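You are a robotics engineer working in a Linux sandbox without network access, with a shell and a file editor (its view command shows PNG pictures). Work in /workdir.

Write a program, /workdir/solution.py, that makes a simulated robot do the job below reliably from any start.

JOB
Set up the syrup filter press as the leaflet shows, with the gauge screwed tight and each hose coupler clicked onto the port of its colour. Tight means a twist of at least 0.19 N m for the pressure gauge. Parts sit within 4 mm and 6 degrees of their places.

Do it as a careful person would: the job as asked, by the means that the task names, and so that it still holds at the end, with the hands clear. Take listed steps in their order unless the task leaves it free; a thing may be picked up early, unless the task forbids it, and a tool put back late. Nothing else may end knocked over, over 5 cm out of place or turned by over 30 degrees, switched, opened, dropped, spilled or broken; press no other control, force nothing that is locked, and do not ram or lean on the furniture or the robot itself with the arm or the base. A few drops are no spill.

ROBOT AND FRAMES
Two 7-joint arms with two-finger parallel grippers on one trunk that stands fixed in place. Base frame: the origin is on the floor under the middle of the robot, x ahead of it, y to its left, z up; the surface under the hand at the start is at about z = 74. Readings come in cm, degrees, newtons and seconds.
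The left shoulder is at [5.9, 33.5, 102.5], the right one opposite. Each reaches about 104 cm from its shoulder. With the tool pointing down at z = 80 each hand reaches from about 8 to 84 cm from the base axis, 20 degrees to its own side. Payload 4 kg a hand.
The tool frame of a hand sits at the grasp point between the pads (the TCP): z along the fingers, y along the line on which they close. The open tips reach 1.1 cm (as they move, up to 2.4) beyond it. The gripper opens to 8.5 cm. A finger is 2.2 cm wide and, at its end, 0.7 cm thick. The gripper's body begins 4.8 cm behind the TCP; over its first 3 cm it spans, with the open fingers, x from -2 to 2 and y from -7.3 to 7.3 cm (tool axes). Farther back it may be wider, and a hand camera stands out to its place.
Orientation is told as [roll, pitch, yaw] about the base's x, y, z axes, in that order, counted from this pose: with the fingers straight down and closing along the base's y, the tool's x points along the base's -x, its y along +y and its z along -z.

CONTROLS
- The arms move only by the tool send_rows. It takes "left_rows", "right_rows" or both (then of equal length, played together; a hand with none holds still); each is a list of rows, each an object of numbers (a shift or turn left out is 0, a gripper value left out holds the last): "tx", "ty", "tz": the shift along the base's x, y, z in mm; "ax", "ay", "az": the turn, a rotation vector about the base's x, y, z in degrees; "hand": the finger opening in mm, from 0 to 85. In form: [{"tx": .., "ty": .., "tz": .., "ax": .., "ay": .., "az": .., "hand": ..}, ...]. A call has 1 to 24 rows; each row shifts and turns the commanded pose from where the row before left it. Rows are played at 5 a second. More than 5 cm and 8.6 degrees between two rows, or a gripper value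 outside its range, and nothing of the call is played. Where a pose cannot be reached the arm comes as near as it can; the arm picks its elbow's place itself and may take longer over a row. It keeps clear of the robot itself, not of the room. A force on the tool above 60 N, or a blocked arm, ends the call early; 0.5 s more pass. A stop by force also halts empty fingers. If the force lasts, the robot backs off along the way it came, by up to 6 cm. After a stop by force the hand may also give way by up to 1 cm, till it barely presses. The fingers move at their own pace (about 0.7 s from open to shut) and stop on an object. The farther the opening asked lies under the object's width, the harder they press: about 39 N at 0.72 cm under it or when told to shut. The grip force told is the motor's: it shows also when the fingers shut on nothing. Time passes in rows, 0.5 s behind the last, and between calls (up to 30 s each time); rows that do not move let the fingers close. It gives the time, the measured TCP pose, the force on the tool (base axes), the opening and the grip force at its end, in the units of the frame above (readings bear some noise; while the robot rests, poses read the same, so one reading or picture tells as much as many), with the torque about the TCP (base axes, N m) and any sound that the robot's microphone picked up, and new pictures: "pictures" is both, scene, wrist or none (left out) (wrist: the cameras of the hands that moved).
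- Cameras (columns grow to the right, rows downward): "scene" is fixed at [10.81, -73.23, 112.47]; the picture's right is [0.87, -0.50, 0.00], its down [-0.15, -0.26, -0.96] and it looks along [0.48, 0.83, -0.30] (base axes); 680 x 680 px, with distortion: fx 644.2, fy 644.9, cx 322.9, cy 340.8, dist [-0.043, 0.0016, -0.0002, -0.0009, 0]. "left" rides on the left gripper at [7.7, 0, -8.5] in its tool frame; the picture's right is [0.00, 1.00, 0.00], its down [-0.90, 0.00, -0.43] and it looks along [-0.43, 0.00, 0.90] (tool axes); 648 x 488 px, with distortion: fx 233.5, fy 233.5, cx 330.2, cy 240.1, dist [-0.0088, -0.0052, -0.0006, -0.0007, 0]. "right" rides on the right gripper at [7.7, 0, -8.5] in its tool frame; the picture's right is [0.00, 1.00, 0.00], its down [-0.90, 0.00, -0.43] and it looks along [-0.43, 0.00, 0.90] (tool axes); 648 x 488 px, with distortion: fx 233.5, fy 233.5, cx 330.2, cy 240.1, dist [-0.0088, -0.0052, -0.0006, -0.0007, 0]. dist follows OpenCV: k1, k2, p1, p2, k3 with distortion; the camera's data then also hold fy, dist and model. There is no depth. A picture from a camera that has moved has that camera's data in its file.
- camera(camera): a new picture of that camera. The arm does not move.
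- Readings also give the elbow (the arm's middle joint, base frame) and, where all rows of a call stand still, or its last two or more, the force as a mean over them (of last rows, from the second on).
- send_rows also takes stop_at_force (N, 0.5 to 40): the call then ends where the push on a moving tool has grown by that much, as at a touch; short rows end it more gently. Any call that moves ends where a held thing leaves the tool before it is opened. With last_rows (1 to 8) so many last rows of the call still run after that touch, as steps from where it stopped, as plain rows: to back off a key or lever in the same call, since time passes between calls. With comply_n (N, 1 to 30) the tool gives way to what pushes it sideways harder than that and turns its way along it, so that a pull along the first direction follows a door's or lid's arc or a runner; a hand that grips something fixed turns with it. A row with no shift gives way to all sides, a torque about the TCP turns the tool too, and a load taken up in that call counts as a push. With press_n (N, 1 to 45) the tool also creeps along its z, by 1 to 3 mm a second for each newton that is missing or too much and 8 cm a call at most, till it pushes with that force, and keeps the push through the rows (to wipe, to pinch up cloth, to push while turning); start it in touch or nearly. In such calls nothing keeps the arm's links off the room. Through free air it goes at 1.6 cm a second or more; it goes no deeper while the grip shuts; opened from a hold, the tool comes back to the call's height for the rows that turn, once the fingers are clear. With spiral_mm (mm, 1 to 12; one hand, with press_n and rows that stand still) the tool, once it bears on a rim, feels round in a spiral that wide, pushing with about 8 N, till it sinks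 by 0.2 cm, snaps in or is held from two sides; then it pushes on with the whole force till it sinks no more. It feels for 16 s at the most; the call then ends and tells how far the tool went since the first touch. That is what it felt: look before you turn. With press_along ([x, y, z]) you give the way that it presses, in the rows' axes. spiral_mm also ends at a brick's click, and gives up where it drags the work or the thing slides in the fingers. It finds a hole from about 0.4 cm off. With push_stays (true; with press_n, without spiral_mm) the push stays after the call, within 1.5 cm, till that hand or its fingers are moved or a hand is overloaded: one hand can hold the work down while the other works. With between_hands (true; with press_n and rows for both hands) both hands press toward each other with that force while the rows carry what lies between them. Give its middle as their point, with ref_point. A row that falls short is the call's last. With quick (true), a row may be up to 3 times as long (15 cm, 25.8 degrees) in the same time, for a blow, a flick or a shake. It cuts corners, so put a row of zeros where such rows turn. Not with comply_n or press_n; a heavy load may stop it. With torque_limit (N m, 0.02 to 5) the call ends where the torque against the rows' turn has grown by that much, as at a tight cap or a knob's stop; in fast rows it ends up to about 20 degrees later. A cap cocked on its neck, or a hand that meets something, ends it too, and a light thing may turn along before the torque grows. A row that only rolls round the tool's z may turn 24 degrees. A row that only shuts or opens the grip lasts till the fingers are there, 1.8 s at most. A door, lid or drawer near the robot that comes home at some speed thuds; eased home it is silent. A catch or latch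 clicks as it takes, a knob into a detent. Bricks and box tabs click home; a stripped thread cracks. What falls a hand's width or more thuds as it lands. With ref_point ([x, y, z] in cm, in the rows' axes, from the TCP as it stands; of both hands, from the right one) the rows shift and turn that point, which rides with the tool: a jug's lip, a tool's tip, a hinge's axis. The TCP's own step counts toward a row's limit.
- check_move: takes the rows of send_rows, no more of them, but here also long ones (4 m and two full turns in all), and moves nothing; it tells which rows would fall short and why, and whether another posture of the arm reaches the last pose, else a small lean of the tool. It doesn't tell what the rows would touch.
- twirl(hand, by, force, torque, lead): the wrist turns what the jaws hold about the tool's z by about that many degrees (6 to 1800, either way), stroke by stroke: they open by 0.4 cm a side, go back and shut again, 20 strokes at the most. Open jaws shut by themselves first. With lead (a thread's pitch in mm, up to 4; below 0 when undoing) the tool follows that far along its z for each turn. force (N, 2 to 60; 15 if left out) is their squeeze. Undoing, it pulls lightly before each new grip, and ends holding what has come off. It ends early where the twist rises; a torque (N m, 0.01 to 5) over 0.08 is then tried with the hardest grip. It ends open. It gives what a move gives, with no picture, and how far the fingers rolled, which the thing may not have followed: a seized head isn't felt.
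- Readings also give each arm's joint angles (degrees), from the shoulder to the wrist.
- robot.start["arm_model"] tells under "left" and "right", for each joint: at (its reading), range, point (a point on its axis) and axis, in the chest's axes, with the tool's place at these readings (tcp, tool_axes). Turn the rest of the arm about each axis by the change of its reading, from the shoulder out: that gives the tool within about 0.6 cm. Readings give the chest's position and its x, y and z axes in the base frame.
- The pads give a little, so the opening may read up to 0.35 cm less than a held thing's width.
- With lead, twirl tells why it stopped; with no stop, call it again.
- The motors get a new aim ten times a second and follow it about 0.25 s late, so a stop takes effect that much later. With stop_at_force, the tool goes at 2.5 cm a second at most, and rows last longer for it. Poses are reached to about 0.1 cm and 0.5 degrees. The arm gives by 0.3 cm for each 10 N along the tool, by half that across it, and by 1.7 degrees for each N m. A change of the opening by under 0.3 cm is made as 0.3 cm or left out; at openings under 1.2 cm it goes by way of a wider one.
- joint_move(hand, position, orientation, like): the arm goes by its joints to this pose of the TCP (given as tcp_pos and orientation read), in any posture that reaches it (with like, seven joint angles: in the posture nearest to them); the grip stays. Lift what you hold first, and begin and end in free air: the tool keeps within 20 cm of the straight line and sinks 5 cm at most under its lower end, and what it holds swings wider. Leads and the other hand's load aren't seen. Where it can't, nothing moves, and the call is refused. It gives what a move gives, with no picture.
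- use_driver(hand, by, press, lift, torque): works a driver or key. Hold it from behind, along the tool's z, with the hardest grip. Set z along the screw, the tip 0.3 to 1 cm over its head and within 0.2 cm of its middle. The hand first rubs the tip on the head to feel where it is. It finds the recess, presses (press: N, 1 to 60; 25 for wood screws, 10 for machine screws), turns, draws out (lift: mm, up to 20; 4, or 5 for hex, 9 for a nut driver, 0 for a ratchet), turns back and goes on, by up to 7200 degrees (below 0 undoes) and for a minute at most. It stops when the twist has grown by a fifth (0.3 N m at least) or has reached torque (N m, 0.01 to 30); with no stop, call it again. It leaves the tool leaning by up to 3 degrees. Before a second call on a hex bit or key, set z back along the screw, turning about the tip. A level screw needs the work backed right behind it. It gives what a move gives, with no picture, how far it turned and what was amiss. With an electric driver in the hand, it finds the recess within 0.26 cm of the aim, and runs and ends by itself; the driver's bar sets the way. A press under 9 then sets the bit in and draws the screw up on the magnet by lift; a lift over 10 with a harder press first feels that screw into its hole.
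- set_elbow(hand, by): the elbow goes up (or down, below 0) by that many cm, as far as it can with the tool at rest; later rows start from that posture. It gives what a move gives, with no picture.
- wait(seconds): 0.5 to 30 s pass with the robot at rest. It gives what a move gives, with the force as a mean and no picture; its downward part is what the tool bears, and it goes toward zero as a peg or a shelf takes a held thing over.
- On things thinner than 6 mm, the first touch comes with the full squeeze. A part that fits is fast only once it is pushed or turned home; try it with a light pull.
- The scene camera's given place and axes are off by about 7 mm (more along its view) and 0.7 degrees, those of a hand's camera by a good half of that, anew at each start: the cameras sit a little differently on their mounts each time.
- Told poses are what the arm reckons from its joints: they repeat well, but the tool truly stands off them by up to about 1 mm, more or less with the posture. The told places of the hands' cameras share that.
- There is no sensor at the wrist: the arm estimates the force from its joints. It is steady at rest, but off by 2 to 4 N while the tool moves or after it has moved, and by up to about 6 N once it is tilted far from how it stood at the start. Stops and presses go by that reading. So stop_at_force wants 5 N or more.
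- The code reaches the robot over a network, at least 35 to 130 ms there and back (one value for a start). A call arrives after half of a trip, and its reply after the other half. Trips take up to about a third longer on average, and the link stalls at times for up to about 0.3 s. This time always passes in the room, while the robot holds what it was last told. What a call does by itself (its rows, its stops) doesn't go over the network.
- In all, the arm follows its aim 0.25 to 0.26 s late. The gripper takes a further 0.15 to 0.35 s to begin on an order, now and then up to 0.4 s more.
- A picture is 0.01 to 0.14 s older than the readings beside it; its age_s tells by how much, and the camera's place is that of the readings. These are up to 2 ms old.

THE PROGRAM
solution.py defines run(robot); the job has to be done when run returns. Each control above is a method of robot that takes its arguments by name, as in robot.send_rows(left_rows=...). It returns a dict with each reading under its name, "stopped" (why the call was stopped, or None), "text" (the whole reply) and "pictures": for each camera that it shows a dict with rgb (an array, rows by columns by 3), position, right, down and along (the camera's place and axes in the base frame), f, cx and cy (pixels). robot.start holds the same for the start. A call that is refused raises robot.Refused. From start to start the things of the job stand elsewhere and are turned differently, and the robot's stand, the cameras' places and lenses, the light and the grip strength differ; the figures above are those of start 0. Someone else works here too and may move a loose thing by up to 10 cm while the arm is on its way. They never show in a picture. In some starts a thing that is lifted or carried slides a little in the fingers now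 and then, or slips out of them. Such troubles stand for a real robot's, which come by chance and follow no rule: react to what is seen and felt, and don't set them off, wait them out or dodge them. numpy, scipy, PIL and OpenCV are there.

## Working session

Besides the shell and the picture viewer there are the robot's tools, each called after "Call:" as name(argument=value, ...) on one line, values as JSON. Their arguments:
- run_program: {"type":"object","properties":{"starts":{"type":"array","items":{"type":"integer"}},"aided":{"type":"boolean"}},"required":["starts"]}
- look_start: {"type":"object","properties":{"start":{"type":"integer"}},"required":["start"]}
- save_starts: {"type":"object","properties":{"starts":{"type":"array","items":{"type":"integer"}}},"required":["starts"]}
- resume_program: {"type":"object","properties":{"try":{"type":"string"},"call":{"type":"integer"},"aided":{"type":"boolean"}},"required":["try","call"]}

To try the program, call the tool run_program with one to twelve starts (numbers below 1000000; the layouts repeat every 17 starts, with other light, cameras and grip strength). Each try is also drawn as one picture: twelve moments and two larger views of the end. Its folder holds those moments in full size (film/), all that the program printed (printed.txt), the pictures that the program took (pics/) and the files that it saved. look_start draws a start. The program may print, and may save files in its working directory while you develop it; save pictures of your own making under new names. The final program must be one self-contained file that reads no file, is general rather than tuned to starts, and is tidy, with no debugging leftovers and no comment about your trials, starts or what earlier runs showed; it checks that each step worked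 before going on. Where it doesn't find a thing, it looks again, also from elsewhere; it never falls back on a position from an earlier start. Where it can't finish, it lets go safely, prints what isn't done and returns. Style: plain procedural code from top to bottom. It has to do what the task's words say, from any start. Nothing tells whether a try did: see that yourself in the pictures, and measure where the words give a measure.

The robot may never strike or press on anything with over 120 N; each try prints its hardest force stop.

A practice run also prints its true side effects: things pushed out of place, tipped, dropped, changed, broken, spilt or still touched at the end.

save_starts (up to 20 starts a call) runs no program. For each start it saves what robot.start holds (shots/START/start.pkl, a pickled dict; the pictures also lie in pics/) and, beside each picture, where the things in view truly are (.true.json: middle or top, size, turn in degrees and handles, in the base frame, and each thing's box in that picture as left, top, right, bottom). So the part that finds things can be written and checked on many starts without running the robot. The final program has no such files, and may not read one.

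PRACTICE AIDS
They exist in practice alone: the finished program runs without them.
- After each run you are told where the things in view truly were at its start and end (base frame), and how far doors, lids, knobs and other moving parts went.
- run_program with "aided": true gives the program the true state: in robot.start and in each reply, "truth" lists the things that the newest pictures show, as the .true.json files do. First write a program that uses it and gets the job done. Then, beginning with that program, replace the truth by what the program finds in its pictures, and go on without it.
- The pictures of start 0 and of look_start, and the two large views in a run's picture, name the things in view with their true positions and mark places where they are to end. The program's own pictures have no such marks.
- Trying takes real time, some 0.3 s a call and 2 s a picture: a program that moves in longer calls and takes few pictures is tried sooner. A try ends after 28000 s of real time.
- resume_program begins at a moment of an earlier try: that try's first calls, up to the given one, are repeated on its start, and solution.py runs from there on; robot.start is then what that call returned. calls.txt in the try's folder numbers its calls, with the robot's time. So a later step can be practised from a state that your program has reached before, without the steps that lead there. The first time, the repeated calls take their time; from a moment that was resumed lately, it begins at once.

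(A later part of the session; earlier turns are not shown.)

```bash
cd /workdir && ./seg 028_start96 40 110 170 | head -120
```

```text
 #40 94.3 l [41.1, -22.96, 91.76] [0.1, 0.1, 89.2] F [-0.5, -0.1, -1.7] w 4.0
 #41 96.0 l [41.09, -22.95, 91.8] [0.1, 0.2, 89.2] F [-0.5, 0.2, -1.2] w 4.32
 #42 camera left
track waffle [ 41.28 -22.22 81.3 -0. 0. -90.88] edge 0.83 col 0.83
 #43 99.0 l {'saf': 10} [41.28, -22.98, 86.78] [0.1, 0.1, 89.2] F [-0.7, -0.4, -0.4] w 4.32
 #44 100.5 l [41.26, -23.01, 86.81] [0.1, -0.3, 89.2] F [-0.6, -0.9, -0.9] w 3.0
 #45 102.9 l [41.22, -22.97, 94.3] [0.1, -0.3, 89.2] F [-0.6, -1.4, -2.5] w 3.0
 #47 106.4 l [38.26, -6.29, 101.65] [-0.1, -0.2, 85.5] F [-0.1, -1.6, -0.7] w 0.0 heard: thud stopped in row 14: the held thing left the tool
 #49 108.2 l [38.35, -4.71, 104.0] [-0.2, 0.0, 90.0] F [0.1, -0.3, -1.0] w 0.0
 #50 110.2 l [38.34, -4.71, 104.02] [-0.2, 0.0, 90.0] F [0.1, -0.2, -1.1] w 8.53
 #51 camera left
 #53 114.1 l [35.22, 22.31, 107.02] [0.0, 0.0, 135.3] F [-0.5, -1.3, -0.4] w 8.53
 #54 117.5 l [32.13, 49.36, 109.95] [0.0, 0.1, 179.9] F [0.0, -0.9, -0.5] w 8.53
 #56 122.4 r [29.69, -30.17, 104.82] [7.3, -9.4, 53.4] F [-1.2, -0.2, 1.2] w 8.53
 #57 124.2 r [29.08, -19.58, 103.55] [7.5, -12.8, 59.2] F [-0.5, 0.4, 0.8] w 8.53
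 #58 camera right
 #60 127.7 r [48.39, -13.85, 103.92] [0.1, -0.2, 120.1] F [-0.4, 1.2, 1.0] w 8.53
 #61 camera right
guess waffle [ 41.46 -0.88 81.47 -123.06 21.22 81.17] edge 0.18 col 1.0
 #63 136.5 r [31.98, -38.53, 110.02] [0.1, 0.2, 89.8] F [-0.2, 0.0, 0.1] w 8.53
 #65 141.8 l [29.15, 6.08, 103.95] [0.3, -0.1, 60.2] F [0.8, -0.5, -0.9] w 8.53
 #66 camera left
guess waffle [ 40.17 0.48 77.58 -0.04 -105.49 -172.96] edge 0.17 col 1.0
 mounts [ 0.52 0.16 -0.29 -0.31 0.21 -0.02] [ 0.33 -0.01 0.31 -0.19 0.15 0.24]
 #68 150.3 l [48.41, 6.17, 103.97] [-0.2, 0.0, 119.8] F [-0.1, -1.0, -0.2] w 8.53
 #69 camera left
guess waffle [ 52.29 -6.36 88.68 78.07 -2.5 175.98] edge 0.36 col 0.89
 mounts [ 0.52 0.16 -0.29 -0.31 0.21 -0.02] [ 0.33 -0.01 0.31 -0.19 0.15 0.24]
 #71 159.0 l [48.64, -2.65, 105.62] [-9.0, -7.7, 49.8] F [0.8, -0.5, -0.8] w 8.53
 #72 160.4 l [48.67, -5.03, 106.11] [-7.5, -13.2, 30.8] F [-0.1, -1.0, 0.6] w 8.53
 #73 camera left
 #75 162.2 l [45.34, -8.3, 104.05] [-3.9, -29.1, 31.1] F [0.4, -0.8, -0.5] w 8.53
 #76 163.6 l [42.05, -11.63, 101.98] [0.0, -44.8, 30.1] F [1.0, -0.6, 1.4] w 8.53
 #77 camera left
located waffle [ 71.39 -24.41 92.6 -2.07 -30.45 176.72] edge 0.24 col 1.0
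 #79 171.8 l [34.69, 9.17, 103.08] [-11.3, -16.5, 64.5] F [0.9, -1.3, 0.5] w 8.53
 #80 174.3 l [28.59, 26.22, 104.02] [-0.3, 0.2, 90.0] F [0.0, -1.8, -0.9] w 8.53
 #81 camera left
guess waffle [ 40.74 1.46 76.77 104.81 -10.01 -94.01] edge 0.26 col 1.0
 mounts [ 0.52 0.16 -0.29 -0.31 0.21 -0.02] [ 0.33 -0.01 0.31 -0.19 0.15 0.24]
 #83 183.7 l [37.15, 2.61, 94.63] [-7.5, -13.2, 30.7] F [1.4, -0.5, 0.6] w 8.53
 #84 camera left
 #86 187.3 l [38.38, 2.41, 94.99] [-7.4, 1.9, 105.0] F [0.4, -0.4, -0.4] w 8.53
 #87 190.3 l [39.6, 2.23, 94.94] [0.0, -0.1, -179.8] F [0.8, -0.7, -1.3] w 8.53
 #88 camera left
located waffle [ 45.19 -9.09 81.3 1.86 67.61 -91.83] edge 0.66 col 1.0
guess waffle [ 45.19 -9.09 81.3 1.86 67.61 -91.83] edge 0.55 col 0.75
 mounts [ 0.52 0.16 -0.29 -0.31 0.21 -0.02] [ 0.33 -0.01 0.31 -0.19 0.15 0.24]
 #90 199.3 l [35.69, 25.87, 102.53] [0.2, 0.1, -150.1] F [0.0, -1.3, 0.5] w 8.53
 #91 202.4 l [31.85, 49.54, 110.11] [0.1, 0.0, -119.9] F [0.0, -1.1, -0.9] w 8.53
 #93 206.9 r [44.01, -8.13, 98.91] [0.2, 0.1, 120.1] F [-1.4, 0.5, 0.9] w 8.53
 #94 camera right
 #96 209.6 r [44.91, -14.44, 97.7] [4.4, -20.6, 77.4] F [-0.7, -0.2, -0.3] w 8.53
 #97 211.0 r [45.19, -17.13, 97.14] [16.2, -25.9, 56.3] F [-0.2, 0.1, 1.0] w 8.53
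 #98 camera right
located waffle [40.57 0.19 75.75 88.8 -6.83 83.16] edge 0.56 col 1.0
 #100 219.7 r [33.1, -31.21, 102.27] [3.9, -6.6, 59.5] F [-0.6, 0.7, 0.9] w 8.53
 #101 221.0 r [29.1, -35.85, 103.99] [0.1, 0.1, 59.8] F [0.0, -0.7, 0.4] w 8.53
 #102 camera right
guess waffle [ 44.67 1.38 79.98 -50.29 136.33 -136.35] edge 0.4 col 1.0
 mounts [ 0.52 0.16 -0.29 -0.31 0.21 -0.02] [ 0.33 -0.01 0.31 -0.19 0.15 0.24]
 #104 230.0 r [31.79, -19.85, 100.92] [-3.9, 11.0, 130.2] F [-0.9, -0.3, 0.7] w 8.53
 #105 233.2 r [34.65, -2.42, 97.47] [20.9, 12.7, -149.6] F [-0.1, 0.9, 0.1] w 8.53
 #106 234.8 set_e r {'by': 30} [34.65, -2.44, 97.49] [20.9, 12.7, -149.6] F [-0.6, -0.7, 0.0] w 8.53 right hand out of reach, approached as far as the arm can: row 1
 #107 236.5 r [35.87, 4.77, 96.16] [30.0, 0.0, -120.1] F [-1.6, 0.8, -0.3] w 8.53
 #108 237.7 set_e r {'by': 30} [35.87, 4.76, 96.18] [30.0, 0.1, -120.1] F [-0.6, 1.4, 0.3] w 8.53 right hand out of reach, approached as far as the arm can: row 1
 #109 camera right
```

View /workdir/runs/028_start96/film.png

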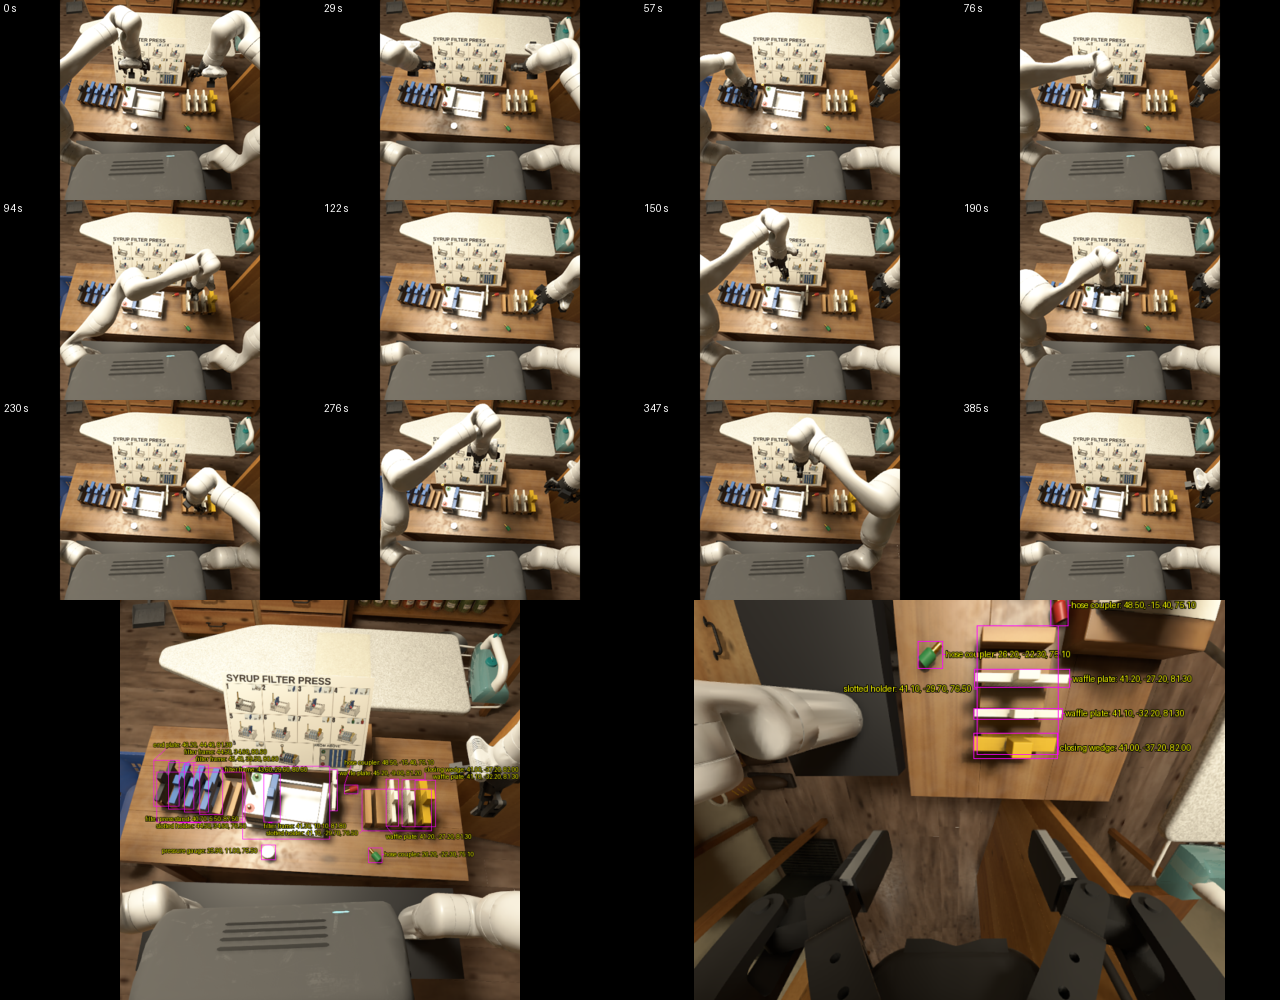

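```bash
cd /workdir && cat src/e_steps.py src/b_wsearch.py
```

```text
# ---------------------------------------------------------------- looking round

LOOKOUTS = (44, 24, 0), (54, 17, 0), (40, 36, 25), (34, 20, 0)  # how far ahead and aside, and how far turned out
LIKELY = 0.2


def begin(robot):
    vars(S).clear()
    S.robot, S.reply, S.things, S.stack, S.table = robot, robot.start, [], [], TABLE_HEIGHT
    chest = frame(robot.start["chest position"])
    chest[:3, :3] = np.transpose(robot.start["chest axes"])
    S.shoulder = {hand: apply(chest, (6.0, 33.3 * SIDE[hand], 0)) for hand in HANDS}
    S.aim = {hand: tool_pose(hand) for hand in HANDS}
    S.mount = {hand: np.eye(4) for hand in HANDS}  # DEV
    S.stand, S.parking, S.fitted, S.events, S.eyes = None, {}, [], set(), []
    S.random = np.random.default_rng(0)


def travel_to_any(hand, tools, costs, opening=None):
    """Goes to the cheapest of some tool poses that is free and can be reached."""
    swing = norm(posture(hand, tools).joints - posture(hand, S.aim[hand]).joints, axis=1)
    costs = costs + effort(hand, tools[:, None]) + swing / 600
    order = [n for n in np.argsort(costs) if np.isfinite(costs[n])]
    world = surroundings()
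    free = (n for n in order if clearance(hand, tools[n:n + 1], 8.5, world)[0] > 2.5)
    return any(travel(hand, tools[n], opening) for n in islice(free, 3))


@lru_cache(None)
def attitudes():
    """Tool poses at the origin in many orientations, and the tilt of each."""
    choices = [(0, 0)] + list(product((15, 30, 45, 60), range(0, 360, 30)))
    tools = [frame(yaw=toward, pitch=tilt) @ frame(yaw=turn - toward) @ FINGERS_DOWN
             for tilt, toward in choices for turn in range(0, 360, 30)]
    return np.array(tools), np.repeat([tilt for tilt, _ in choices], 12)


def park(hand, clear_of=None):
    """Takes a hand up and out to its own side, away from the stand and from a place."""
    middle = S.stand.pose[1, 3]
    wide = clear_of is not None and SIDE[hand] * (clear_of[1] - middle) > 14
    if hand in S.parking and norm(S.aim[hand][:3, 3] - S.parking[hand].place) < 1 and S.parking[hand].wide >= wide:
        return True
    tools, tilts = attitudes()
    places = [(32, middle + SIDE[hand] * aside, S.table + 36) for aside in range(76 if wide else 44, 20, -8)]
    costs = np.concatenate([tilts / 60 + 0.4 * n for n in range(len(places))])
    if not travel_to_any(hand, np.vstack([shifted(tools, place) for place in places]), costs):
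        return False
    S.parking[hand] = Record(place=S.aim[hand][:3, 3], wide=wide)
    return True


def view_of(hand, target, reach, turn=None):
    """A picture of a place from about some distance, or None.

    turn is the yaw wished for the hand; the picture is to differ from the last few.
    """
    tools, tilts = attitudes()
    tools = shifted(tools, target - tools[:, :3, :3] @ (3 - 0.1 * reach, 0, reach))
    world, eyes = surroundings(), tools[:, :3] @ (7.7, 0, -8.5, 1)
    costs = tilts / 80 + [2.0 * (first_hit(world, eye, target[None])[0] < 0.8) for eye in eyes]
    if turn is not None:
        costs += abs(wrap(heading(tools[:, :3, 1].T) - 90 - turn)) / 60
    for eye in S.eyes[-4:]:
        costs += ramp(norm(eyes - eye, axis=1), 16, 4)
    park(OTHER[hand], target)
    if not travel_to_any(hand, tools, costs, 8.5):
        return None
    view = look(hand)
    S.eyes.append(view.told[:3, 3])
    return view


def look_at(target, reach, views):
    """Adds a picture of a place to some views, by the hand on its side if it can; tells whether it did."""
    for hand in sorted(HANDS, key=lambda hand: norm(S.shoulder[hand] - target) + 0.3 * norm(S.aim[hand][:3, 3] - target)):
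        view = view_of(hand, target, reach)
        if view:
            views.append(view)
            return True
    return False


def fit_leaflet(views):
    """Fits the leaflet together with the plinth that it stands on."""
    pair, shifts = [t for t in S.things if t.kind in ("leaflet", "plinth")], level_shifts(2.5, 0.25)
    best = shifts[sum(evidence(item, views, shifts, 1.0) for item in pair).argmax()]
    for item in pair:
        item.pose = shifted(item.pose, best)
    refine(pair, views, (0.4, 0.4, 0, 0, 0, 1.5), (3, 2, 1.5))


def find_press(views):
    """Finds the stand and the two racks and calibrates the cameras by them; tells whether all three fit."""
    S.things, S.mount = [], {hand: np.eye(4) for hand in HANDS}
    for kind in ("stand", *RACKS):
        S.things += filter(None, [detect(kind, views)])
    if len(S.things) < 3:
        return False
    refine(S.things, views, (0.7, 0.7, 0, 0, 0, 3), (14, 10, 8, 5, 3, 2, 1.5), calibrate=HANDS)
    report('first', S.things, views)  # DEV
    return all(edge_share(item, views)[0] > 0.45 and colour_share(item, views)[0] > 0.5 for item in S.things)


def survey():
    """Looks from high up, from place after place, till the things of the job are found; tells whether they are."""
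    views = [make_view(hand, S.reply) for hand in HANDS]
    middle = np.mean([S.aim[hand][1, 3] for hand in HANDS]) + 7
    for ahead, aside, yaw in LOOKOUTS:
        for hand in HANDS:
            place = ahead, middle + aside * SIDE[hand], S.table + HIGH
            rise_high(hand)
            swing_to(hand, frame(place, 180 + yaw * SIDE[hand], 26) @ FINGERS_DOWN)
        views = views[-4:] + [look(hand) for hand in HANDS]
        if find_press(views):
            break
    else:
        return False
    S.stand, *racks = S.things
    leaflet = detect("leaflet", views)
    S.things += [leaflet, thing("plinth", leaflet.pose @ inv(LEAFLET_ON_PLINTH))]
    for hand, rack in zip(HANDS[::-1], sorted(racks, key=lambda rack: rack.pose[1, 3])):
        views += filter(None, [view_of(hand, rack.pose[:3, 3] + 16 * UP, 9, -90 * SIDE[hand])])
    refine([S.stand, *racks], views, (0.7, 0.7, 0, 0, 0, 3), (8, 5, 3, 2, 1.5, 1.5), calibrate=HANDS)
    fit_leaflet(views)
    report('second', S.things, views)  # DEV
    S.things = others(*racks)
    for rack in racks:
        S.things.append(thing(rack.kind.replace("rack", "holder"), rack.pose))
        S.things += [thing(kind, rack.pose @ frame(slot)) for kind, slot in zip(RACKS[rack.kind], slots(rack.kind))]
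    for item in S.things:
        item.seen = True
    for kind in FITTINGS:
        part = detect(kind, views)
        report('glimpse', [part] if part else [], views)  # DEV
        if part and part.score > LIKELY:
            S.things.append(part)
    corners = np.vstack([apply(t.pose, skin(t.solids, 30)) for t in S.things])
    S.ground = cv2.convexHull(corners[:, :2].astype(np.float32))
    return True


def with_riders(base):
    """A thing and the parts that rest on it."""
    solid = gather([base])
    raised = [t for t in S.things if t.kind in COLOUR and apply(t.pose, 2 * UP)[2] > S.table + 2.4]
    return [base] + [t for t in raised if room_for(solid, t.pose[None], skin(t.solids, 0.7))[0] < 0.5]


def follow_if_moved(base, views):
    """Tells whether the stand or a holder is as known; if not, searches for it together with what rests on it."""
    def share():
        votes, counts = zip(*[edge_votes(item, views) for item in group])
        return np.sum(votes) / sum(counts) if sum(counts) > 120 else np.nan

    def place(poses):
        for item, pose in zip(group, poses):
            item.pose = pose

    group = with_riders(base)
    known = best = np.array([item.pose for item in group])
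    as_known = share()
    base.seen |= as_known > 0.3
    if not as_known < 0.15:
        return True
    for reach, step, blur in ((11, 0.5, 2.0), (1.6, 0.2, 1.0), (0.3, 0.1, 0.5)):
        shifts, fits = level_shifts(reach, step), []
        for yaw in span(3 * reach, 4 * step):
            poses = turned(best, yaw * UP, best[0, :3, 3])
            place(poses)
            scores = sum(evidence(item, views, shifts, blur) for item in group)
            fits.append((scores.max(), shifted(poses, shifts[scores.argmax()])))
        best = max(fits, key=lambda fit: fit[0])[1]
    place(best)
    print('MOVED', base.kind, round(as_known, 2), round(share(), 2), *difference(known[0], best[0]))  # DEV
    base.seen = share() > 0.33
    if not base.seen:
        place(known)
    return base.seen and norm(difference(known[0], best[0])[0]) < 0.5


def all_in_place(views):
    """Whether the stand and the holders are where they were, as far as some views show them."""
    return all([follow_if_moved(base, views) for base in S.things if base.kind.endswith(("stand", "holder"))])


def overviews(near):
    """Places to look at: one where a thing was last, then others all round the stand."""
    places = [S.stand.pose[:3, 3] + (ahead, aside, 0) for ahead, aside in product((-12, 8), (0, -20, 20, -42, 42))]
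    return [np.r_[place[:2], S.table + 8] for place in sorted([near, *places], key=lambda place: norm(place - near))]


def find_on_table(part, views):
    """A coupler or the upright gauge on the table, confirmed from close by, or None."""
    guess = detect(part.kind, views)
    report('found', [guess] if guess else [], views)  # DEV
    if guess and guess.score > LIKELY and look_at(apply(guess.pose, 2 * UP), 10, views):
        guess = detect(part.kind, views[-2:])
        if guess and guess.score > LIKELY and track(guess, views[-1]):
            return guess
    return None


def find_fallen(part, views, least, refuted):
    """A part in any pose, confirmed from two sides with at least some share of its edges, or None.

    A small part that stays just where it was guessed needs fewer edges. Places that a
    close look does not confirm are added to the refuted ones.
    """
    large, guess = part.kind in THICK, locate(part, views, refuted)
    for _ in range(3):
        report('guess', [guess], views)  # DEV
        if guess.score < LIKELY:
            break
        close, guess.source = [], part.source
        S.things.append(guess)
        for _ in range(2):
            look_at(guess.place, 18 if large else 10, close)
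        S.things = others(guess)
        fit = locate(guess, views[-2:] + close if large or len(close) < 2 else close)
        report('located', [fit], close)  # DEV
        moved = norm(fit.place - guess.place)
        steady = not large and moved < 0.4 and lean(inv(guess.pose) @ fit.pose) < 10 and fit.score > 0.3
        clear = close and is_seen(fit, close) and (steady or fit.score > (LIKELY if part.kind in COUPLERS else least))
        if clear and moved < (3 if large else 1.5):
            return fit
        refuted.append(guess.place)
        if not clear:
            break
        guess = fit
    return None


def find(part):
    """Looks from place after place till a loose part and the stand are both seen; tells whether they are."""
    views, refuted = [], []
    if not part.seen:
        S.things = others(part)
    as_laid_out = part.kind in COUPLERS or (part.kind == "gauge" and not part.fell and lean(part.pose) < 10)
    for place in overviews((S.stand if part.seen else part).pose[:3, 3]):
        if not look_at(place, 22, views):
            continue
        all_in_place(views[-3:])
        found = not part.seen and as_laid_out and find_on_table(part, views[-3:])
        if not (found or part.seen) and len(views) > 2:
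            found = find_fallen(part, views[-4:], 0.56 - 0.02 * len(views), refuted)
        if found:
            part.pose, part.seen = found.pose, True
            S.things.append(part)
        if part.seen and S.stand.seen:
            return True
    return False


# ---------------------------------------------------------------- finding a part that has fallen

def outward(world, points):
    return unit(np.stack([distance(world, points + step) - distance(world, points - step)
                          for step in 0.01 * np.eye(3)], 1))


def creases(kind):
    """Short pieces of a part's edges, and of the lines on its drums that can become its silhouette.

    Each row has a point, the piece as a vector, the outward normal, how far the surface
    bends there, and whether it shows from the front too.
    """
    lines = box_edges(kind, 1.2)
    normals = outward(gather([thing(kind, np.eye(4))]), lines[:, :3]) if len(lines) else []
    rows = [np.r_[line[:3], 1.1 * line[3:], normal, 1, True] for line, normal in zip(lines, normals)]
    for solid, angle in product(solids(kind)[solids(kind)[:, 6] > 0], range(0, 360, 20)):
        (out, around, _), middle, half = frame(yaw=angle)[:3, :3].T, solid[:3], solid[3:6]
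        for end in (-1, 1):
            rows += [np.r_[middle + half * (out + end * UP), 0.35 * half * around, unit(out + end * UP), 1, solid[7] == SHARP],
                     np.r_[middle + half * (out + end * UP / 2), half * UP, out, 0.176, False]]
    return np.array(rows)


@lru_cache(None)
def patches(kind):
    """A part's surface as small patches by colour, and its edges; normals are as long as a patch is large."""
    whole, corners = gather([thing(kind, np.eye(4))]), skin(solids(kind), 30)
    low, high = corners.min(0) - 1, corners.max(0) + 1
    cloud = np.random.default_rng(0).uniform(low, high, (200000, 3))
    shell = cloud[abs(distance(whole, cloud) - 0.02) < 0.02]
    points = shell[:200]
    normals = outward(whole, points) * np.prod(high - low) * len(shell) / len(cloud) / 0.04 / len(points)
    lower, upper, border = (("brass", "steel", 1.3) if kind == "gauge" else
                            (COLOUR[kind], "brass", 2.42 if kind in COUPLERS else np.inf))
    rim = skin(solids(kind), 30 if kind in THICK else 1.5)
    colours = np.where(points[:, 2] < border, lower, upper)
    return Record(faces={str(colour): (points[colours == colour], normals[colours == colour]) for colour in set(colours)},
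                  edges=np.split(creases(kind), [3, 6, 9, 10], axis=1),
                  middle=points.mean(0), hull=np.vstack([(points - 0.5 * unit(normals))[:15], rim[ConvexHull(rim).vertices]]))


def prepare(view):
    """Notes for each pixel which known thing it should show, and how far off that is."""
    camera, (rows, columns) = camera_pose(view), view.rgb.shape[:2]
    grid = np.stack(np.meshgrid(np.arange(1, columns + 1, 3), np.arange(1, rows + 1, 3), [1]), -1)[:, :, 0]
    rays = apply(camera, grid.reshape(-1, 3) @ inv(view.lens).T)
    x, y, deep, wide = cv2.boundingRect(S.ground)
    table = Record(pose=np.eye(4), solids=np.array([box((x, x + deep), (y, y + wide), (0, S.table))]))
    depths = [first_hit(gather([item]), camera[:3, 3], rays) for item in (*S.things, view.gripper, table)]
    depths = np.reshape([np.full(len(rays), 300.0), *depths], (-1, *grid.shape[:2]))
    view.label, view.depth = (image.repeat(3, 0).repeat(3, 1)[:rows, :columns]
                              for image in (depths.argmin(0), depths.min(0)))
    view.depth[[0, -1]] = view.depth[:, [0, -1]] = 0
    view.news = {}


def news_map(view, colour):
    """How much each pixel speaks for something of a colour in front of what it should show."""
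    if colour not in view.news:
        match, labels = colour_map(view, colour), view.label.ravel()
        usual = np.clip(np.bincount(labels, match.ravel()) / (np.bincount(labels) + 1), 0.1, 0.8)[view.label]
        view.news[colour] = np.log((0.15 + 0.7 * match) / (match * usual + (1 - match) * (1 - usual)))
    return view.news[colour]


def sighted(view, poses, points):
    """The pixels of a part's points at each of its poses, and which of them no known thing hides."""
    matrices = (projection(view) @ poses).astype(np.float32)
    rays = matrices[:, :, :3] @ points.T.astype(np.float32) + matrices[:, :, 3:]
    depth = np.maximum(rays[:, 2], 1)
    column, row = rays[:, 0] / depth, rays[:, 1] / depth
    pixel = tuple((line + 0.5).clip(0, size - 1).astype(np.int32) for line, size in zip((row, column), view.depth.shape))
    return column + 1j * row, pixel, depth < view.depth[pixel] + 0.3


def pose_scores(kind, poses, views, blur):
    """How well each pose of a part explains the colours and edges that the known things do not."""
    shape, scores = patches(kind), np.zeros(len(poses))
    for view in views:
        eye = (inv(poses) @ camera_pose(view)[:, 3])[:, :3]
        away = (projection(view) @ poses @ np.r_[shape.middle, 1])[:, 2].clip(0)

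        def facing(points, normals):
            return (eye @ normals.T - (points * normals).sum(1)) / norm(eye - shape.middle, axis=1)[:, None]

        for colour, (points, normals) in shape.faces.items():
            _, pixel, seen = sighted(view, poses, points)
            scores += (news_map(view, colour)[pixel] * seen * np.maximum(facing(points, normals), 0)).sum(1)
        points, pieces, normals, bend, sharp = shape.edges
        at, pixel, seen = sighted(view, poses, points)
        along = sighted(view, poses, points + pieces)[0] - at + 1e-6
        front, flanks = facing(points, normals), abs(facing(points, bend * np.cross(unit(pieces), normals)))
        seen &= (front > -flanks) & ((front < flanks) | (sharp.T > 0))
        found = -(edge_map(view, blur)[pixel] * along.conj() / along).real
        scores += 2 * ((found - 0.1) * seen * abs(along)).sum(1) * away / view.lens[0, 0]
    gap, leeway = room_for(surroundings(), poses, shape.hull), (1 + blur) * (0.2 if kind in THICK else 0.1)
    return scores - abs(scores) * (0.8 * ramp(-gap, leeway, 2 * leeway + 0.2) + 0.3 * ramp(gap, leeway, leeway + 1.5))


def likely_places(kind, views, count):
    """Places over the table where the views agree on an unexplained patch of a part's colour."""
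    size, step = (2.5, 1.5) if kind in THICK else (1.0, 1.0)
    lines = span(32, step), span(72, step), np.arange(1, 20, step)
    grid = S.stand.pose[:3, 3] + np.stack(np.meshgrid(*lines, indexing="ij"), -1).reshape(-1, 3)
    votes = 0
    for view in views:
        _, pixel, seen = sighted(view, np.eye(4)[None], grid)
        votes += seen * np.max([news_map(view, colour)[pixel] for colour in patches(kind).faces
                                if colour != "brass" or kind == "gauge"], 0)
    votes = ndimage.gaussian_filter(np.maximum(votes, 0).reshape(*map(len, lines)) ** 2, size / step)
    before_robot = grid[:, 0] > S.shoulder["left"][0] + 11
    peaks = np.flatnonzero(((votes == ndimage.maximum_filter(votes, 5)) & (votes > 0)).ravel() & before_robot)
    merit = votes.ravel()[peaks] / (1 + np.maximum(off_table(grid[peaks]) / 8, 0) ** 2)
    return grid[peaks[np.argsort(-merit)[:count]]]


def about(middle, steps):
    """Poses from rows of a shift and a turn, in radians, about a point."""
    poses = np.tile(np.eye(4), (len(steps), 1, 1))
    poses[:, :3, :3] = Rotation.from_rotvec(steps[:, 3:]).as_matrix()
    poses[:, :3, 3] = middle - poses[:, :3, :3] @ middle + steps[:, :3]
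    return poses


def climb(kind, poses, views, count, length, blur, rounds):
    """Improves the best few of some poses by random steps that start about so long and grow shorter."""
    shape = patches(kind)
    poses = poses[np.argsort(-pose_scores(kind, poses, views, blur))[:count]]
    scale = np.repeat([1, 1 / norm(shape.hull - shape.middle, axis=1).mean()], 3)
    for size in np.geomspace(length, length / 3, rounds):
        steps = S.random.normal(size=(len(poses), 8, 6)) * scale * size
        steps = np.hstack([steps, -steps])
        trials = poses.repeat(16, 0) @ about(shape.middle, steps.reshape(-1, 6))
        best = np.argsort(-pose_scores(kind, trials, views, blur).reshape(-1, 16))[:, :4, None]
        poses = poses @ about(shape.middle, (0.55, 0.35, 0.2, 0.1) @ np.take_along_axis(steps, best, 1))
    return poses[np.argsort(-pose_scores(kind, poses, views, blur))]


def locate(part, views, refuted=()):
    """The likeliest pose of a part that may lie anyhow and anywhere, but hardly at a refuted place."""
    kind, middle = part.kind, patches(part.kind).middle
    size = 1.0 if kind in THICK else 0.35
    for view in views:
        prepare(view)
    groups = [part.source[None], part.pose[None]]
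    if kind in THICK:
        groups.append(np.array([on_stand(x, 0, PLATE_SEAT) for x in np.linspace(stack_end(), TAIL_FACE, 30)]))
    spins = about(middle, np.outer(np.radians(range(0, 360, 30)), (0, 0, 0, 1, 0, 0)))
    for place in likely_places(kind, views, 4 if kind in THICK else 6):
        steps = S.random.normal(size=(2000, 6)) * 2.5 * size
        steps[:, 3:] = Rotation.from_quat(S.random.normal(size=(len(steps), 4))).as_rotvec()
        steps[::4, 3:] *= 0.1
        poses = shifted(part.source, place - apply(part.source, middle)) @ about(middle, steps)
        poses = climb(kind, poses, views, int(100 * size), 2 * size, 3.0, 6)
        groups.append(climb(kind, np.vstack(poses[:12, None] @ spins), views, int(60 * size), 1.5 * size, 3.0, 8))
    fits = [thing(kind, pose) for poses in groups for pose in climb(kind, poses, views, 16, 0.7 * size, 1.5, 10)[:3]]
    supports = surroundings(*[t for t in S.things if t.kind == "leaflet"])
    for fit in fits:
        refine([fit], views, (0.4, 0.4, 0.4, 4, 4, 4), (3, 2, 1.5), fit.pose @ frame(middle))
        afloat = room_for(supports, shifted(fit.pose, -0.8 * UP)[None], skin(fit.solids, 0.5))[0]
        apart = room_for(surroundings(), fit.pose[None], np.vstack([fit.solids[:2, :3], middle]))[0] > 0
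        shares = np.sort([pose_scores(kind, fit.pose[None], [view], 0.5)[0] for view in views])
        fit.place, fit.score = apply(fit.pose, middle), edge_share(fit, views)[0] * ramp(afloat, 1.0, -0.2) * apart
        fit.likeness = (shares[:-1].sum() + shares[-2]) / 4 ** sum(norm(fit.place - place) < 2.5 for place in refuted)
    S.fits = fits  # DEV
    return max(fits, key=lambda fit: fit.likeness * fit.score ** 2)
```

```bash
cd /workdir && ./seg 028_start96 110 180 150 | grep -v '^ #\|mounts'; echo ======; ./seg 028_start102 262 390 190 | grep -v 'mounts' | head -150
```

```text
located waffle [ 44.63 1.63 81.21 -25.5 151.83 -155.29] edge 0.36 col 1.0
guess waffle [ 53.58 -0.48 89.79 -84.23 -1.06 -162.01] edge 0.31 col 0.63
located waffle [ 47.95 0.15 80.45 147.45 -55.25 144.14] edge 0.36 col 1.0
guess waffle [ 53.98 -3.86 88.86 86.28 6.47 -10.77] edge 0.47 col 0.95
located waffle [ 54.17 -4.2 89.01 94.1 1.8 -14.56] edge 0.27 col 0.99
guess waffle [ 54.04 -5.52 89.3 89.11 5.08 -11.9 ] edge 0.48 col 1.0
located waffle [ 40.79 -0.34 77.47 113.42 -17.81 -109.89] edge 0.37 col 1.0
guess waffle [ 40.11 -3.25 83.44 13.28 -1.36 -84.39] edge 0.29 col 0.67
located waffle [ 44.52 -10.67 80.65 67.27 -130.92 -27.81] edge 0.31 col 0.81
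Not done: waffle, frame, waffle, frame, waffle, frame, end plate, wedge, red coupler, green coupler, gauge
cpu 108 wall 449
 
======
 #263 544.7 r [45.77, -24.18, 85.17] [0.3, 0.2, 90.1] F [-0.7, 2.3, 0.5] w 3.52
 #264 545.9 r [45.74, -25.18, 84.4] [-0.2, -6.4, 89.7] F [0.6, 1.2, 0.5] w 3.52
 #265 547.2 r [45.73, -27.09, 82.85] [-0.3, -19.9, 89.2] F [-1.9, 1.3, -0.1] w 3.52
 #266 548.6 r [45.71, -30.01, 80.63] [0.0, -40.1, 88.1] F [-1.2, -0.8, -0.5] w 3.52
 #267 camera right
track green coupler [ 45.76 -26.36 75.15 89.97 -2.25 -91.43] edge 0.56 col 0.85
 #268 551.9 r {'saf': 10} [45.76, -26.71, 76.82] [-0.1, -40.0, 88.6] F [-0.3, -1.6, -0.5] w 3.52
 #269 553.5 r [45.82, -26.76, 76.85] [-0.1, -40.0, 88.7] F [-0.8, -0.1, 0.4] w 2.27
 #270 556.0 r [45.78, -26.74, 84.35] [-0.1, -40.0, 88.7] F [-1.1, -2.0, -1.5] w 2.27
 #272 560.0 r [59.72, -20.78, 96.07] [-21.8, -36.2, 123.6] F [-0.2, -1.8, 0.1] w 2.27
 #273 562.2 r [61.62, -9.34, 96.02] [-43.7, -7.9, 173.5] F [1.0, -1.5, 1.3] w 0.0 heard: thud stopped in row 8: the held thing left the tool
 #275 564.2 r [60.86, -8.51, 99.59] [-24.6, 2.7, -172.7] F [0.3, 1.3, -1.1] w 0.0
 #276 566.1 r [59.88, -7.5, 104.01] [0.1, -0.1, -150.2] F [0.5, 1.9, -0.1] w 0.0
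 #277 568.1 r [59.88, -7.51, 104.04] [0.1, -0.1, -150.2] F [0.5, 2.0, 0.0] w 8.52
 #278 camera right
found green coupler [ 57.22 -11.45 75.15 -27.57 -85.67 162.16] edge 0.38 col 1.0
 #280 571.4 r [58.23, -13.87, 88.45] [-10.8, 4.9, -126.4] F [-0.1, 1.2, 0.3] w 8.52
 #281 572.7 set_e r {'by': 30} [58.24, -13.88, 88.47] [-10.8, 4.8, -126.5] F [0.0, 0.9, -0.1] w 8.52 right hand out of reach, approached as far as the arm can: row 1
 #282 573.9 r [57.83, -15.47, 84.51] [-13.1, 7.4, -120.7] F [-1.3, 1.9, 1.4] w 8.52
 #283 camera right
track green coupler [ 57.26 -11.31 75.15 -32.59 -83.89 158.77] edge 0.53 col 1.0
AGAIN green coupler
 #285 606.6 r [55.7, -11.69, 97.84] [6.3, -2.8, -78.2] F [0.0, 2.4, -1.1] w 8.52
 #286 608.1 r [54.74, -9.98, 103.42] [7.7, -12.9, -61.0] F [0.1, 2.3, -1.3] w 8.52
 #287 camera right
found green coupler [ 57.28 -11.24 75.15 -35.04 -82.9 157.08] edge 0.27 col 1.0
 #289 611.5 r [56.34, -14.43, 84.8] [15.0, 0.0, -60.0] F [0.4, 1.7, -0.5] w 8.52
 #290 612.9 set_e r {'by': 30} [56.3, -14.4, 84.83] [15.0, -0.1, -60.0] F [0.5, 0.9, -1.8] w 8.52 right hand out of reach, approached as far as the arm can: row 1
 #291 camera right
track green coupler [ 57.3 -11.5 75.15 -27.06 -85.84 162.5 ] edge 0.31 col 1.0
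AGAIN green coupler
PLAN green coupler l4.6/-78gs0.50:6.0
 #293 647.4 r [44.16, -43.21, 97.5] [6.7, 3.6, -89.8] F [-0.2, 2.0, -0.7] w 8.52
 #294 651.4 r [31.98, -72.01, 110.09] [-0.1, 0.0, -120.0] F [0.6, 2.1, -1.4] w 8.52
 #296 656.5 l [41.06, 16.97, 110.02] [-7.2, -1.6, 96.3] F [1.4, 0.7, 0.3] w 4.04
 #297 660.1 l [50.06, -11.85, 108.02] [-11.8, -8.5, 74.3] F [0.0, -0.9, 0.7] w 4.04
 #298 663.5 l [55.66, -11.86, 81.7] [-11.7, -8.5, 74.3] F [0.5, -1.2, 1.1] w 4.04
 #299 665.3 l [55.65, -11.87, 81.73] [-11.8, -8.4, 74.3] F [0.6, -1.1, 1.0] w 5.56
 #300 camera left
track green coupler [ 57.26 -11.29 75.15 -33.08 -83.7 158.43] edge 0.47 col 1.0
 #301 667.3 l {'saf': 10} [55.79, -11.85, 80.93] [-11.6, -8.4, 70.6] F [-0.1, -0.4, 0.8] w 5.56 stopped in row 6: force
 #302 668.5 l [55.55, -11.86, 81.63] [-12.2, -8.4, 70.5] F [1.3, -8.1, -2.9] w 5.53
 #304 671.8 l [53.65, -11.36, 103.19] [-15.2, -0.1, 90.0] F [1.4, 0.4, 0.5] w 5.56
 #305 673.6 l [53.65, -11.35, 103.19] [-15.2, -0.1, 90.0] F [1.3, 0.5, 0.4] w 8.52
 #306 camera left
found green coupler [ 57.19 -11.4 75.15 -32.17 -84.05 159.06] edge 0.29 col 1.0
 #308 677.8 l [54.41, -12.95, 94.52] [-5.5, 13.9, 172.3] F [0.7, -0.4, 1.5] w 8.52
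 #309 681.5 l [55.22, -14.77, 84.5] [13.3, 7.5, -89.1] F [1.7, -1.2, 1.0] w 8.52
 #310 682.6 set_e l {'by': 30} [55.23, -14.78, 84.51] [13.3, 7.5, -89.1] F [0.8, -1.2, 0.7] w 8.52 left hand out of reach, approached as far as the arm can: row 1
 #311 camera left
track green coupler [ 57.24 -11.29 75.15 -34.1 -83.29 157.73] edge 0.31 col 0.88
AGAIN green coupler
 #313 714.7 l [56.52, -11.62, 92.03] [7.7, 2.1, -114.0] F [1.1, -1.0, 0.6] w 8.52
 #314 716.7 l [58.57, -6.86, 103.23] [13.0, -7.4, -151.0] F [2.0, -1.3, 1.1] w 8.52
 #315 camera left
found green coupler [ 57.15 -11.16 75.15 -15.07 -88.73 170.36] edge 0.25 col 1.0
 #317 719.4 l [57.27, -9.9, 95.76] [7.6, -1.7, -126.2] F [0.9, -1.3, 0.1] w 8.52
 #318 721.4 l [55.26, -14.5, 84.54] [13.0, 7.3, -89.1] F [0.9, -0.5, -0.8] w 8.52
 #319 camera left
track green coupler [ 57.24 -11.32 75.15 -34.68 -83.05 157.34] edge 0.34 col 0.95
AGAIN green coupler
 #321 754.7 l [49.43, -7.34, 101.03] [29.8, 0.0, -120.0] F [2.3, -0.7, 0.1] w 8.52
 #322 camera left
found green coupler [ 58.45 -10.44 75.15 -90. -0.3 90.19] edge 0.14 col 0.82
 #324 760.3 l [36.42, 33.71, 107.68] [3.1, -7.0, -53.5] F [1.3, -1.8, 0.8] w 8.52
 #325 762.6 l [31.86, 48.02, 109.93] [0.0, 0.0, -30.2] F [0.4, -1.2, -0.7] w 8.52
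 #327 766.5 r [45.04, -47.64, 107.54] [0.1, -0.3, -146.0] F [-0.9, 1.9, -0.6] w 8.52
 #328 770.8 r [61.99, -15.84, 104.22] [0.0, -0.2, -179.7] F [-0.3, 3.0, -0.4] w 8.52
 #329 camera right
found green coupler [ 57.21 -11.34 75.15 -28.85 -85.25 161.3 ] edge 0.48 col 1.0
 #331 774.1 r [59.0, -15.48, 90.47] [-10.2, 2.2, -138.4] F [-0.5, -0.5, 0.0] w 8.52
 #332 775.5 r [57.76, -15.35, 84.56] [-13.1, 7.4, -121.0] F [0.6, 2.2, 0.0] w 8.52
 #333 776.8 set_e r {'by': 30} [57.75, -15.34, 84.56] [-13.1, 7.4, -121.0] F [-0.6, 1.3, 0.6] w 8.52 right hand out of reach, approached as far as the arm can: row 1
 #334 camera right
track green coupler [ 57.27 -11.3 75.15 -34.61 -83.08 157.38] edge 0.49 col 1.0
AGAIN green coupler
 #336 809.8 r [56.97, -17.76, 103.12] [13.2, 7.4, -59.3] F [-0.4, 0.4, -1.0] w 8.52
 #337 camera right
found green coupler [ 57.25 -11.32 75.15 -35.19 -82.83 156.98] edge 0.31 col 1.0
 #339 813.2 r [56.26, -14.42, 84.9] [14.7, 0.2, -59.8] F [0.3, -0.5, 0.8] w 8.52
 #340 camera right
track green coupler [ 57.31 -11.49 75.15 -26.3 -86.07 163.01] edge 0.31 col 1.0
AGAIN green coupler
 #342 845.8 r [56.5, -10.52, 96.08] [8.6, -6.7, -78.4] F [1.2, -0.2, 0.7] w 8.52
 #343 847.4 r [56.63, -7.96, 103.49] [7.8, -13.2, -91.0] F [-0.1, 0.8, 0.4] w 8.52
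 #344 camera right
found green coupler [ 57.3 -11.18 75.15 -66.1 -61.08 132.74] edge 0.27 col 1.0
 #346 850.7 r [57.53, -13.9, 88.33] [-7.3, 5.2, -114.4] F [0.6, 1.0, -0.5] w 8.52
 #347 851.9 r [57.78, -15.37, 84.58] [-13.1, 7.5, -121.0] F [0.1, 0.4, 2.0] w 8.52
 #348 camera right
track green coupler [ 57.29 -11.29 75.15 -34.91 -82.95 157.17] edge 0.49 col 1.0
AGAIN green coupler
 #350 884.4 r [58.18, -13.45, 96.21] [-6.1, -0.6, -156.1] F [-0.2, 1.2, -0.8] w 8.52
 #351 886.0 r [58.51, -12.2, 103.93] [0.0, 0.2, -179.9] F [-1.6, 2.5, -0.1] w 8.52
 #352 camera right
found green coupler [ 57.25 -11.37 75.15 -27.27 -85.77 162.36] edge 0.51 col 1.0
 #354 888.9 r [58.09, -14.18, 92.25] [-9.0, 0.9, -144.0] F [0.2, 1.3, -1.0] w 8.52
 #355 890.5 r [57.81, -15.42, 84.54] [-12.9, 7.5, -120.7] F [-0.7, 0.7, -1.0] w 8.52
 #356 camera right
track green coupler [ 57.26 -11.32 75.15 -34.37 -83.18 157.55] edge 0.51 col 1.0
AGAIN green coupler
 #358 924.1 r [55.71, -15.37, 99.3] [12.0, 0.9, -49.2] F [-0.2, 0.7, -1.1] w 8.52
 #359 925.5 r [55.15, -15.46, 103.33] [13.2, -7.6, -30.7] F [1.1, 1.9, -1.0] w 8.52
 #360 camera right
found green coupler [ 57.27 -11.36 75.15 -32.8 -83.81 158.63] edge 0.36 col 1.0
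 #362 929.0 r [56.36, -14.42, 84.71] [14.6, -0.1, -60.1] F [0.0, -0.2, 0.3] w 8.52
 #363 camera right
track green coupler [ 57.28 -11.48 75.15 -26.31 -86.07 163. ] edge 0.31 col 1.0
AGAIN green coupler
 #365 961.7 r [56.56, -9.92, 97.9] [7.9, -8.0, -81.7] F [0.3, 2.4, 0.7] w 8.52
 #366 963.3 r [56.61, -7.95, 103.42] [7.8, -12.6, -91.1] F [0.8, 2.4, -1.1] w 8.52
 #367 camera right
found green coupler [ 57.4 -11.07 75.15 -47.57 -76.4 148.09] edge 0.19 col 1.0
 #369 965.9 r [62.5, -16.79, 103.99] [0.0, 0.0, -120.1] F [0.5, 0.7, -0.3] w 8.52
 #370 camera right
found green coupler [ 57.23 -11.35 75.15 -30.9 -84.53 159.92] edge 0.4 col 1.0
 #372 969.6 r [57.77, -15.34, 84.62] [-12.9, 7.3, -120.7] F [-1.1, -1.1, -0.7] w 8.52
 #373 camera right
track green coupler [ 57.3 -11.29 75.15 -34.22 -83.24 157.65] edge 0.48 col 1.0
AGAIN green coupler
 #375 1003.2 r [55.79, -15.43, 99.41] [12.0, 0.8, -49.0] F [0.7, 1.3, -1.5] w 8.52
 #376 1004.6 r [55.12, -15.54, 103.4] [12.6, -7.6, -30.7] F [0.9, 0.7, -3.7] w 8.52
 #377 camera right
found green coupler [ 57.26 -11.4 75.15 -31.42 -84.34 159.57] edge 0.37 col 1.0
 #379 1008.0 r [56.26, -14.56, 84.81] [15.3, 0.0, -60.1] F [1.1, 1.7, -0.3] w 8.52
 #380 camera right
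track green coupler [ 57.27 -11.5 75.15 -26.99 -85.86 162.55] edge 0.31 col 1.0
AGAIN green coupler
 #382 1043.3 r [32.09, -39.95, 109.98] [-0.1, -0.1, -90.0] F [0.4, 2.2, -1.3] w 8.52
Not done: green coupler, gauge
 #383 camera scene
cpu 440 wall 1371
 
```

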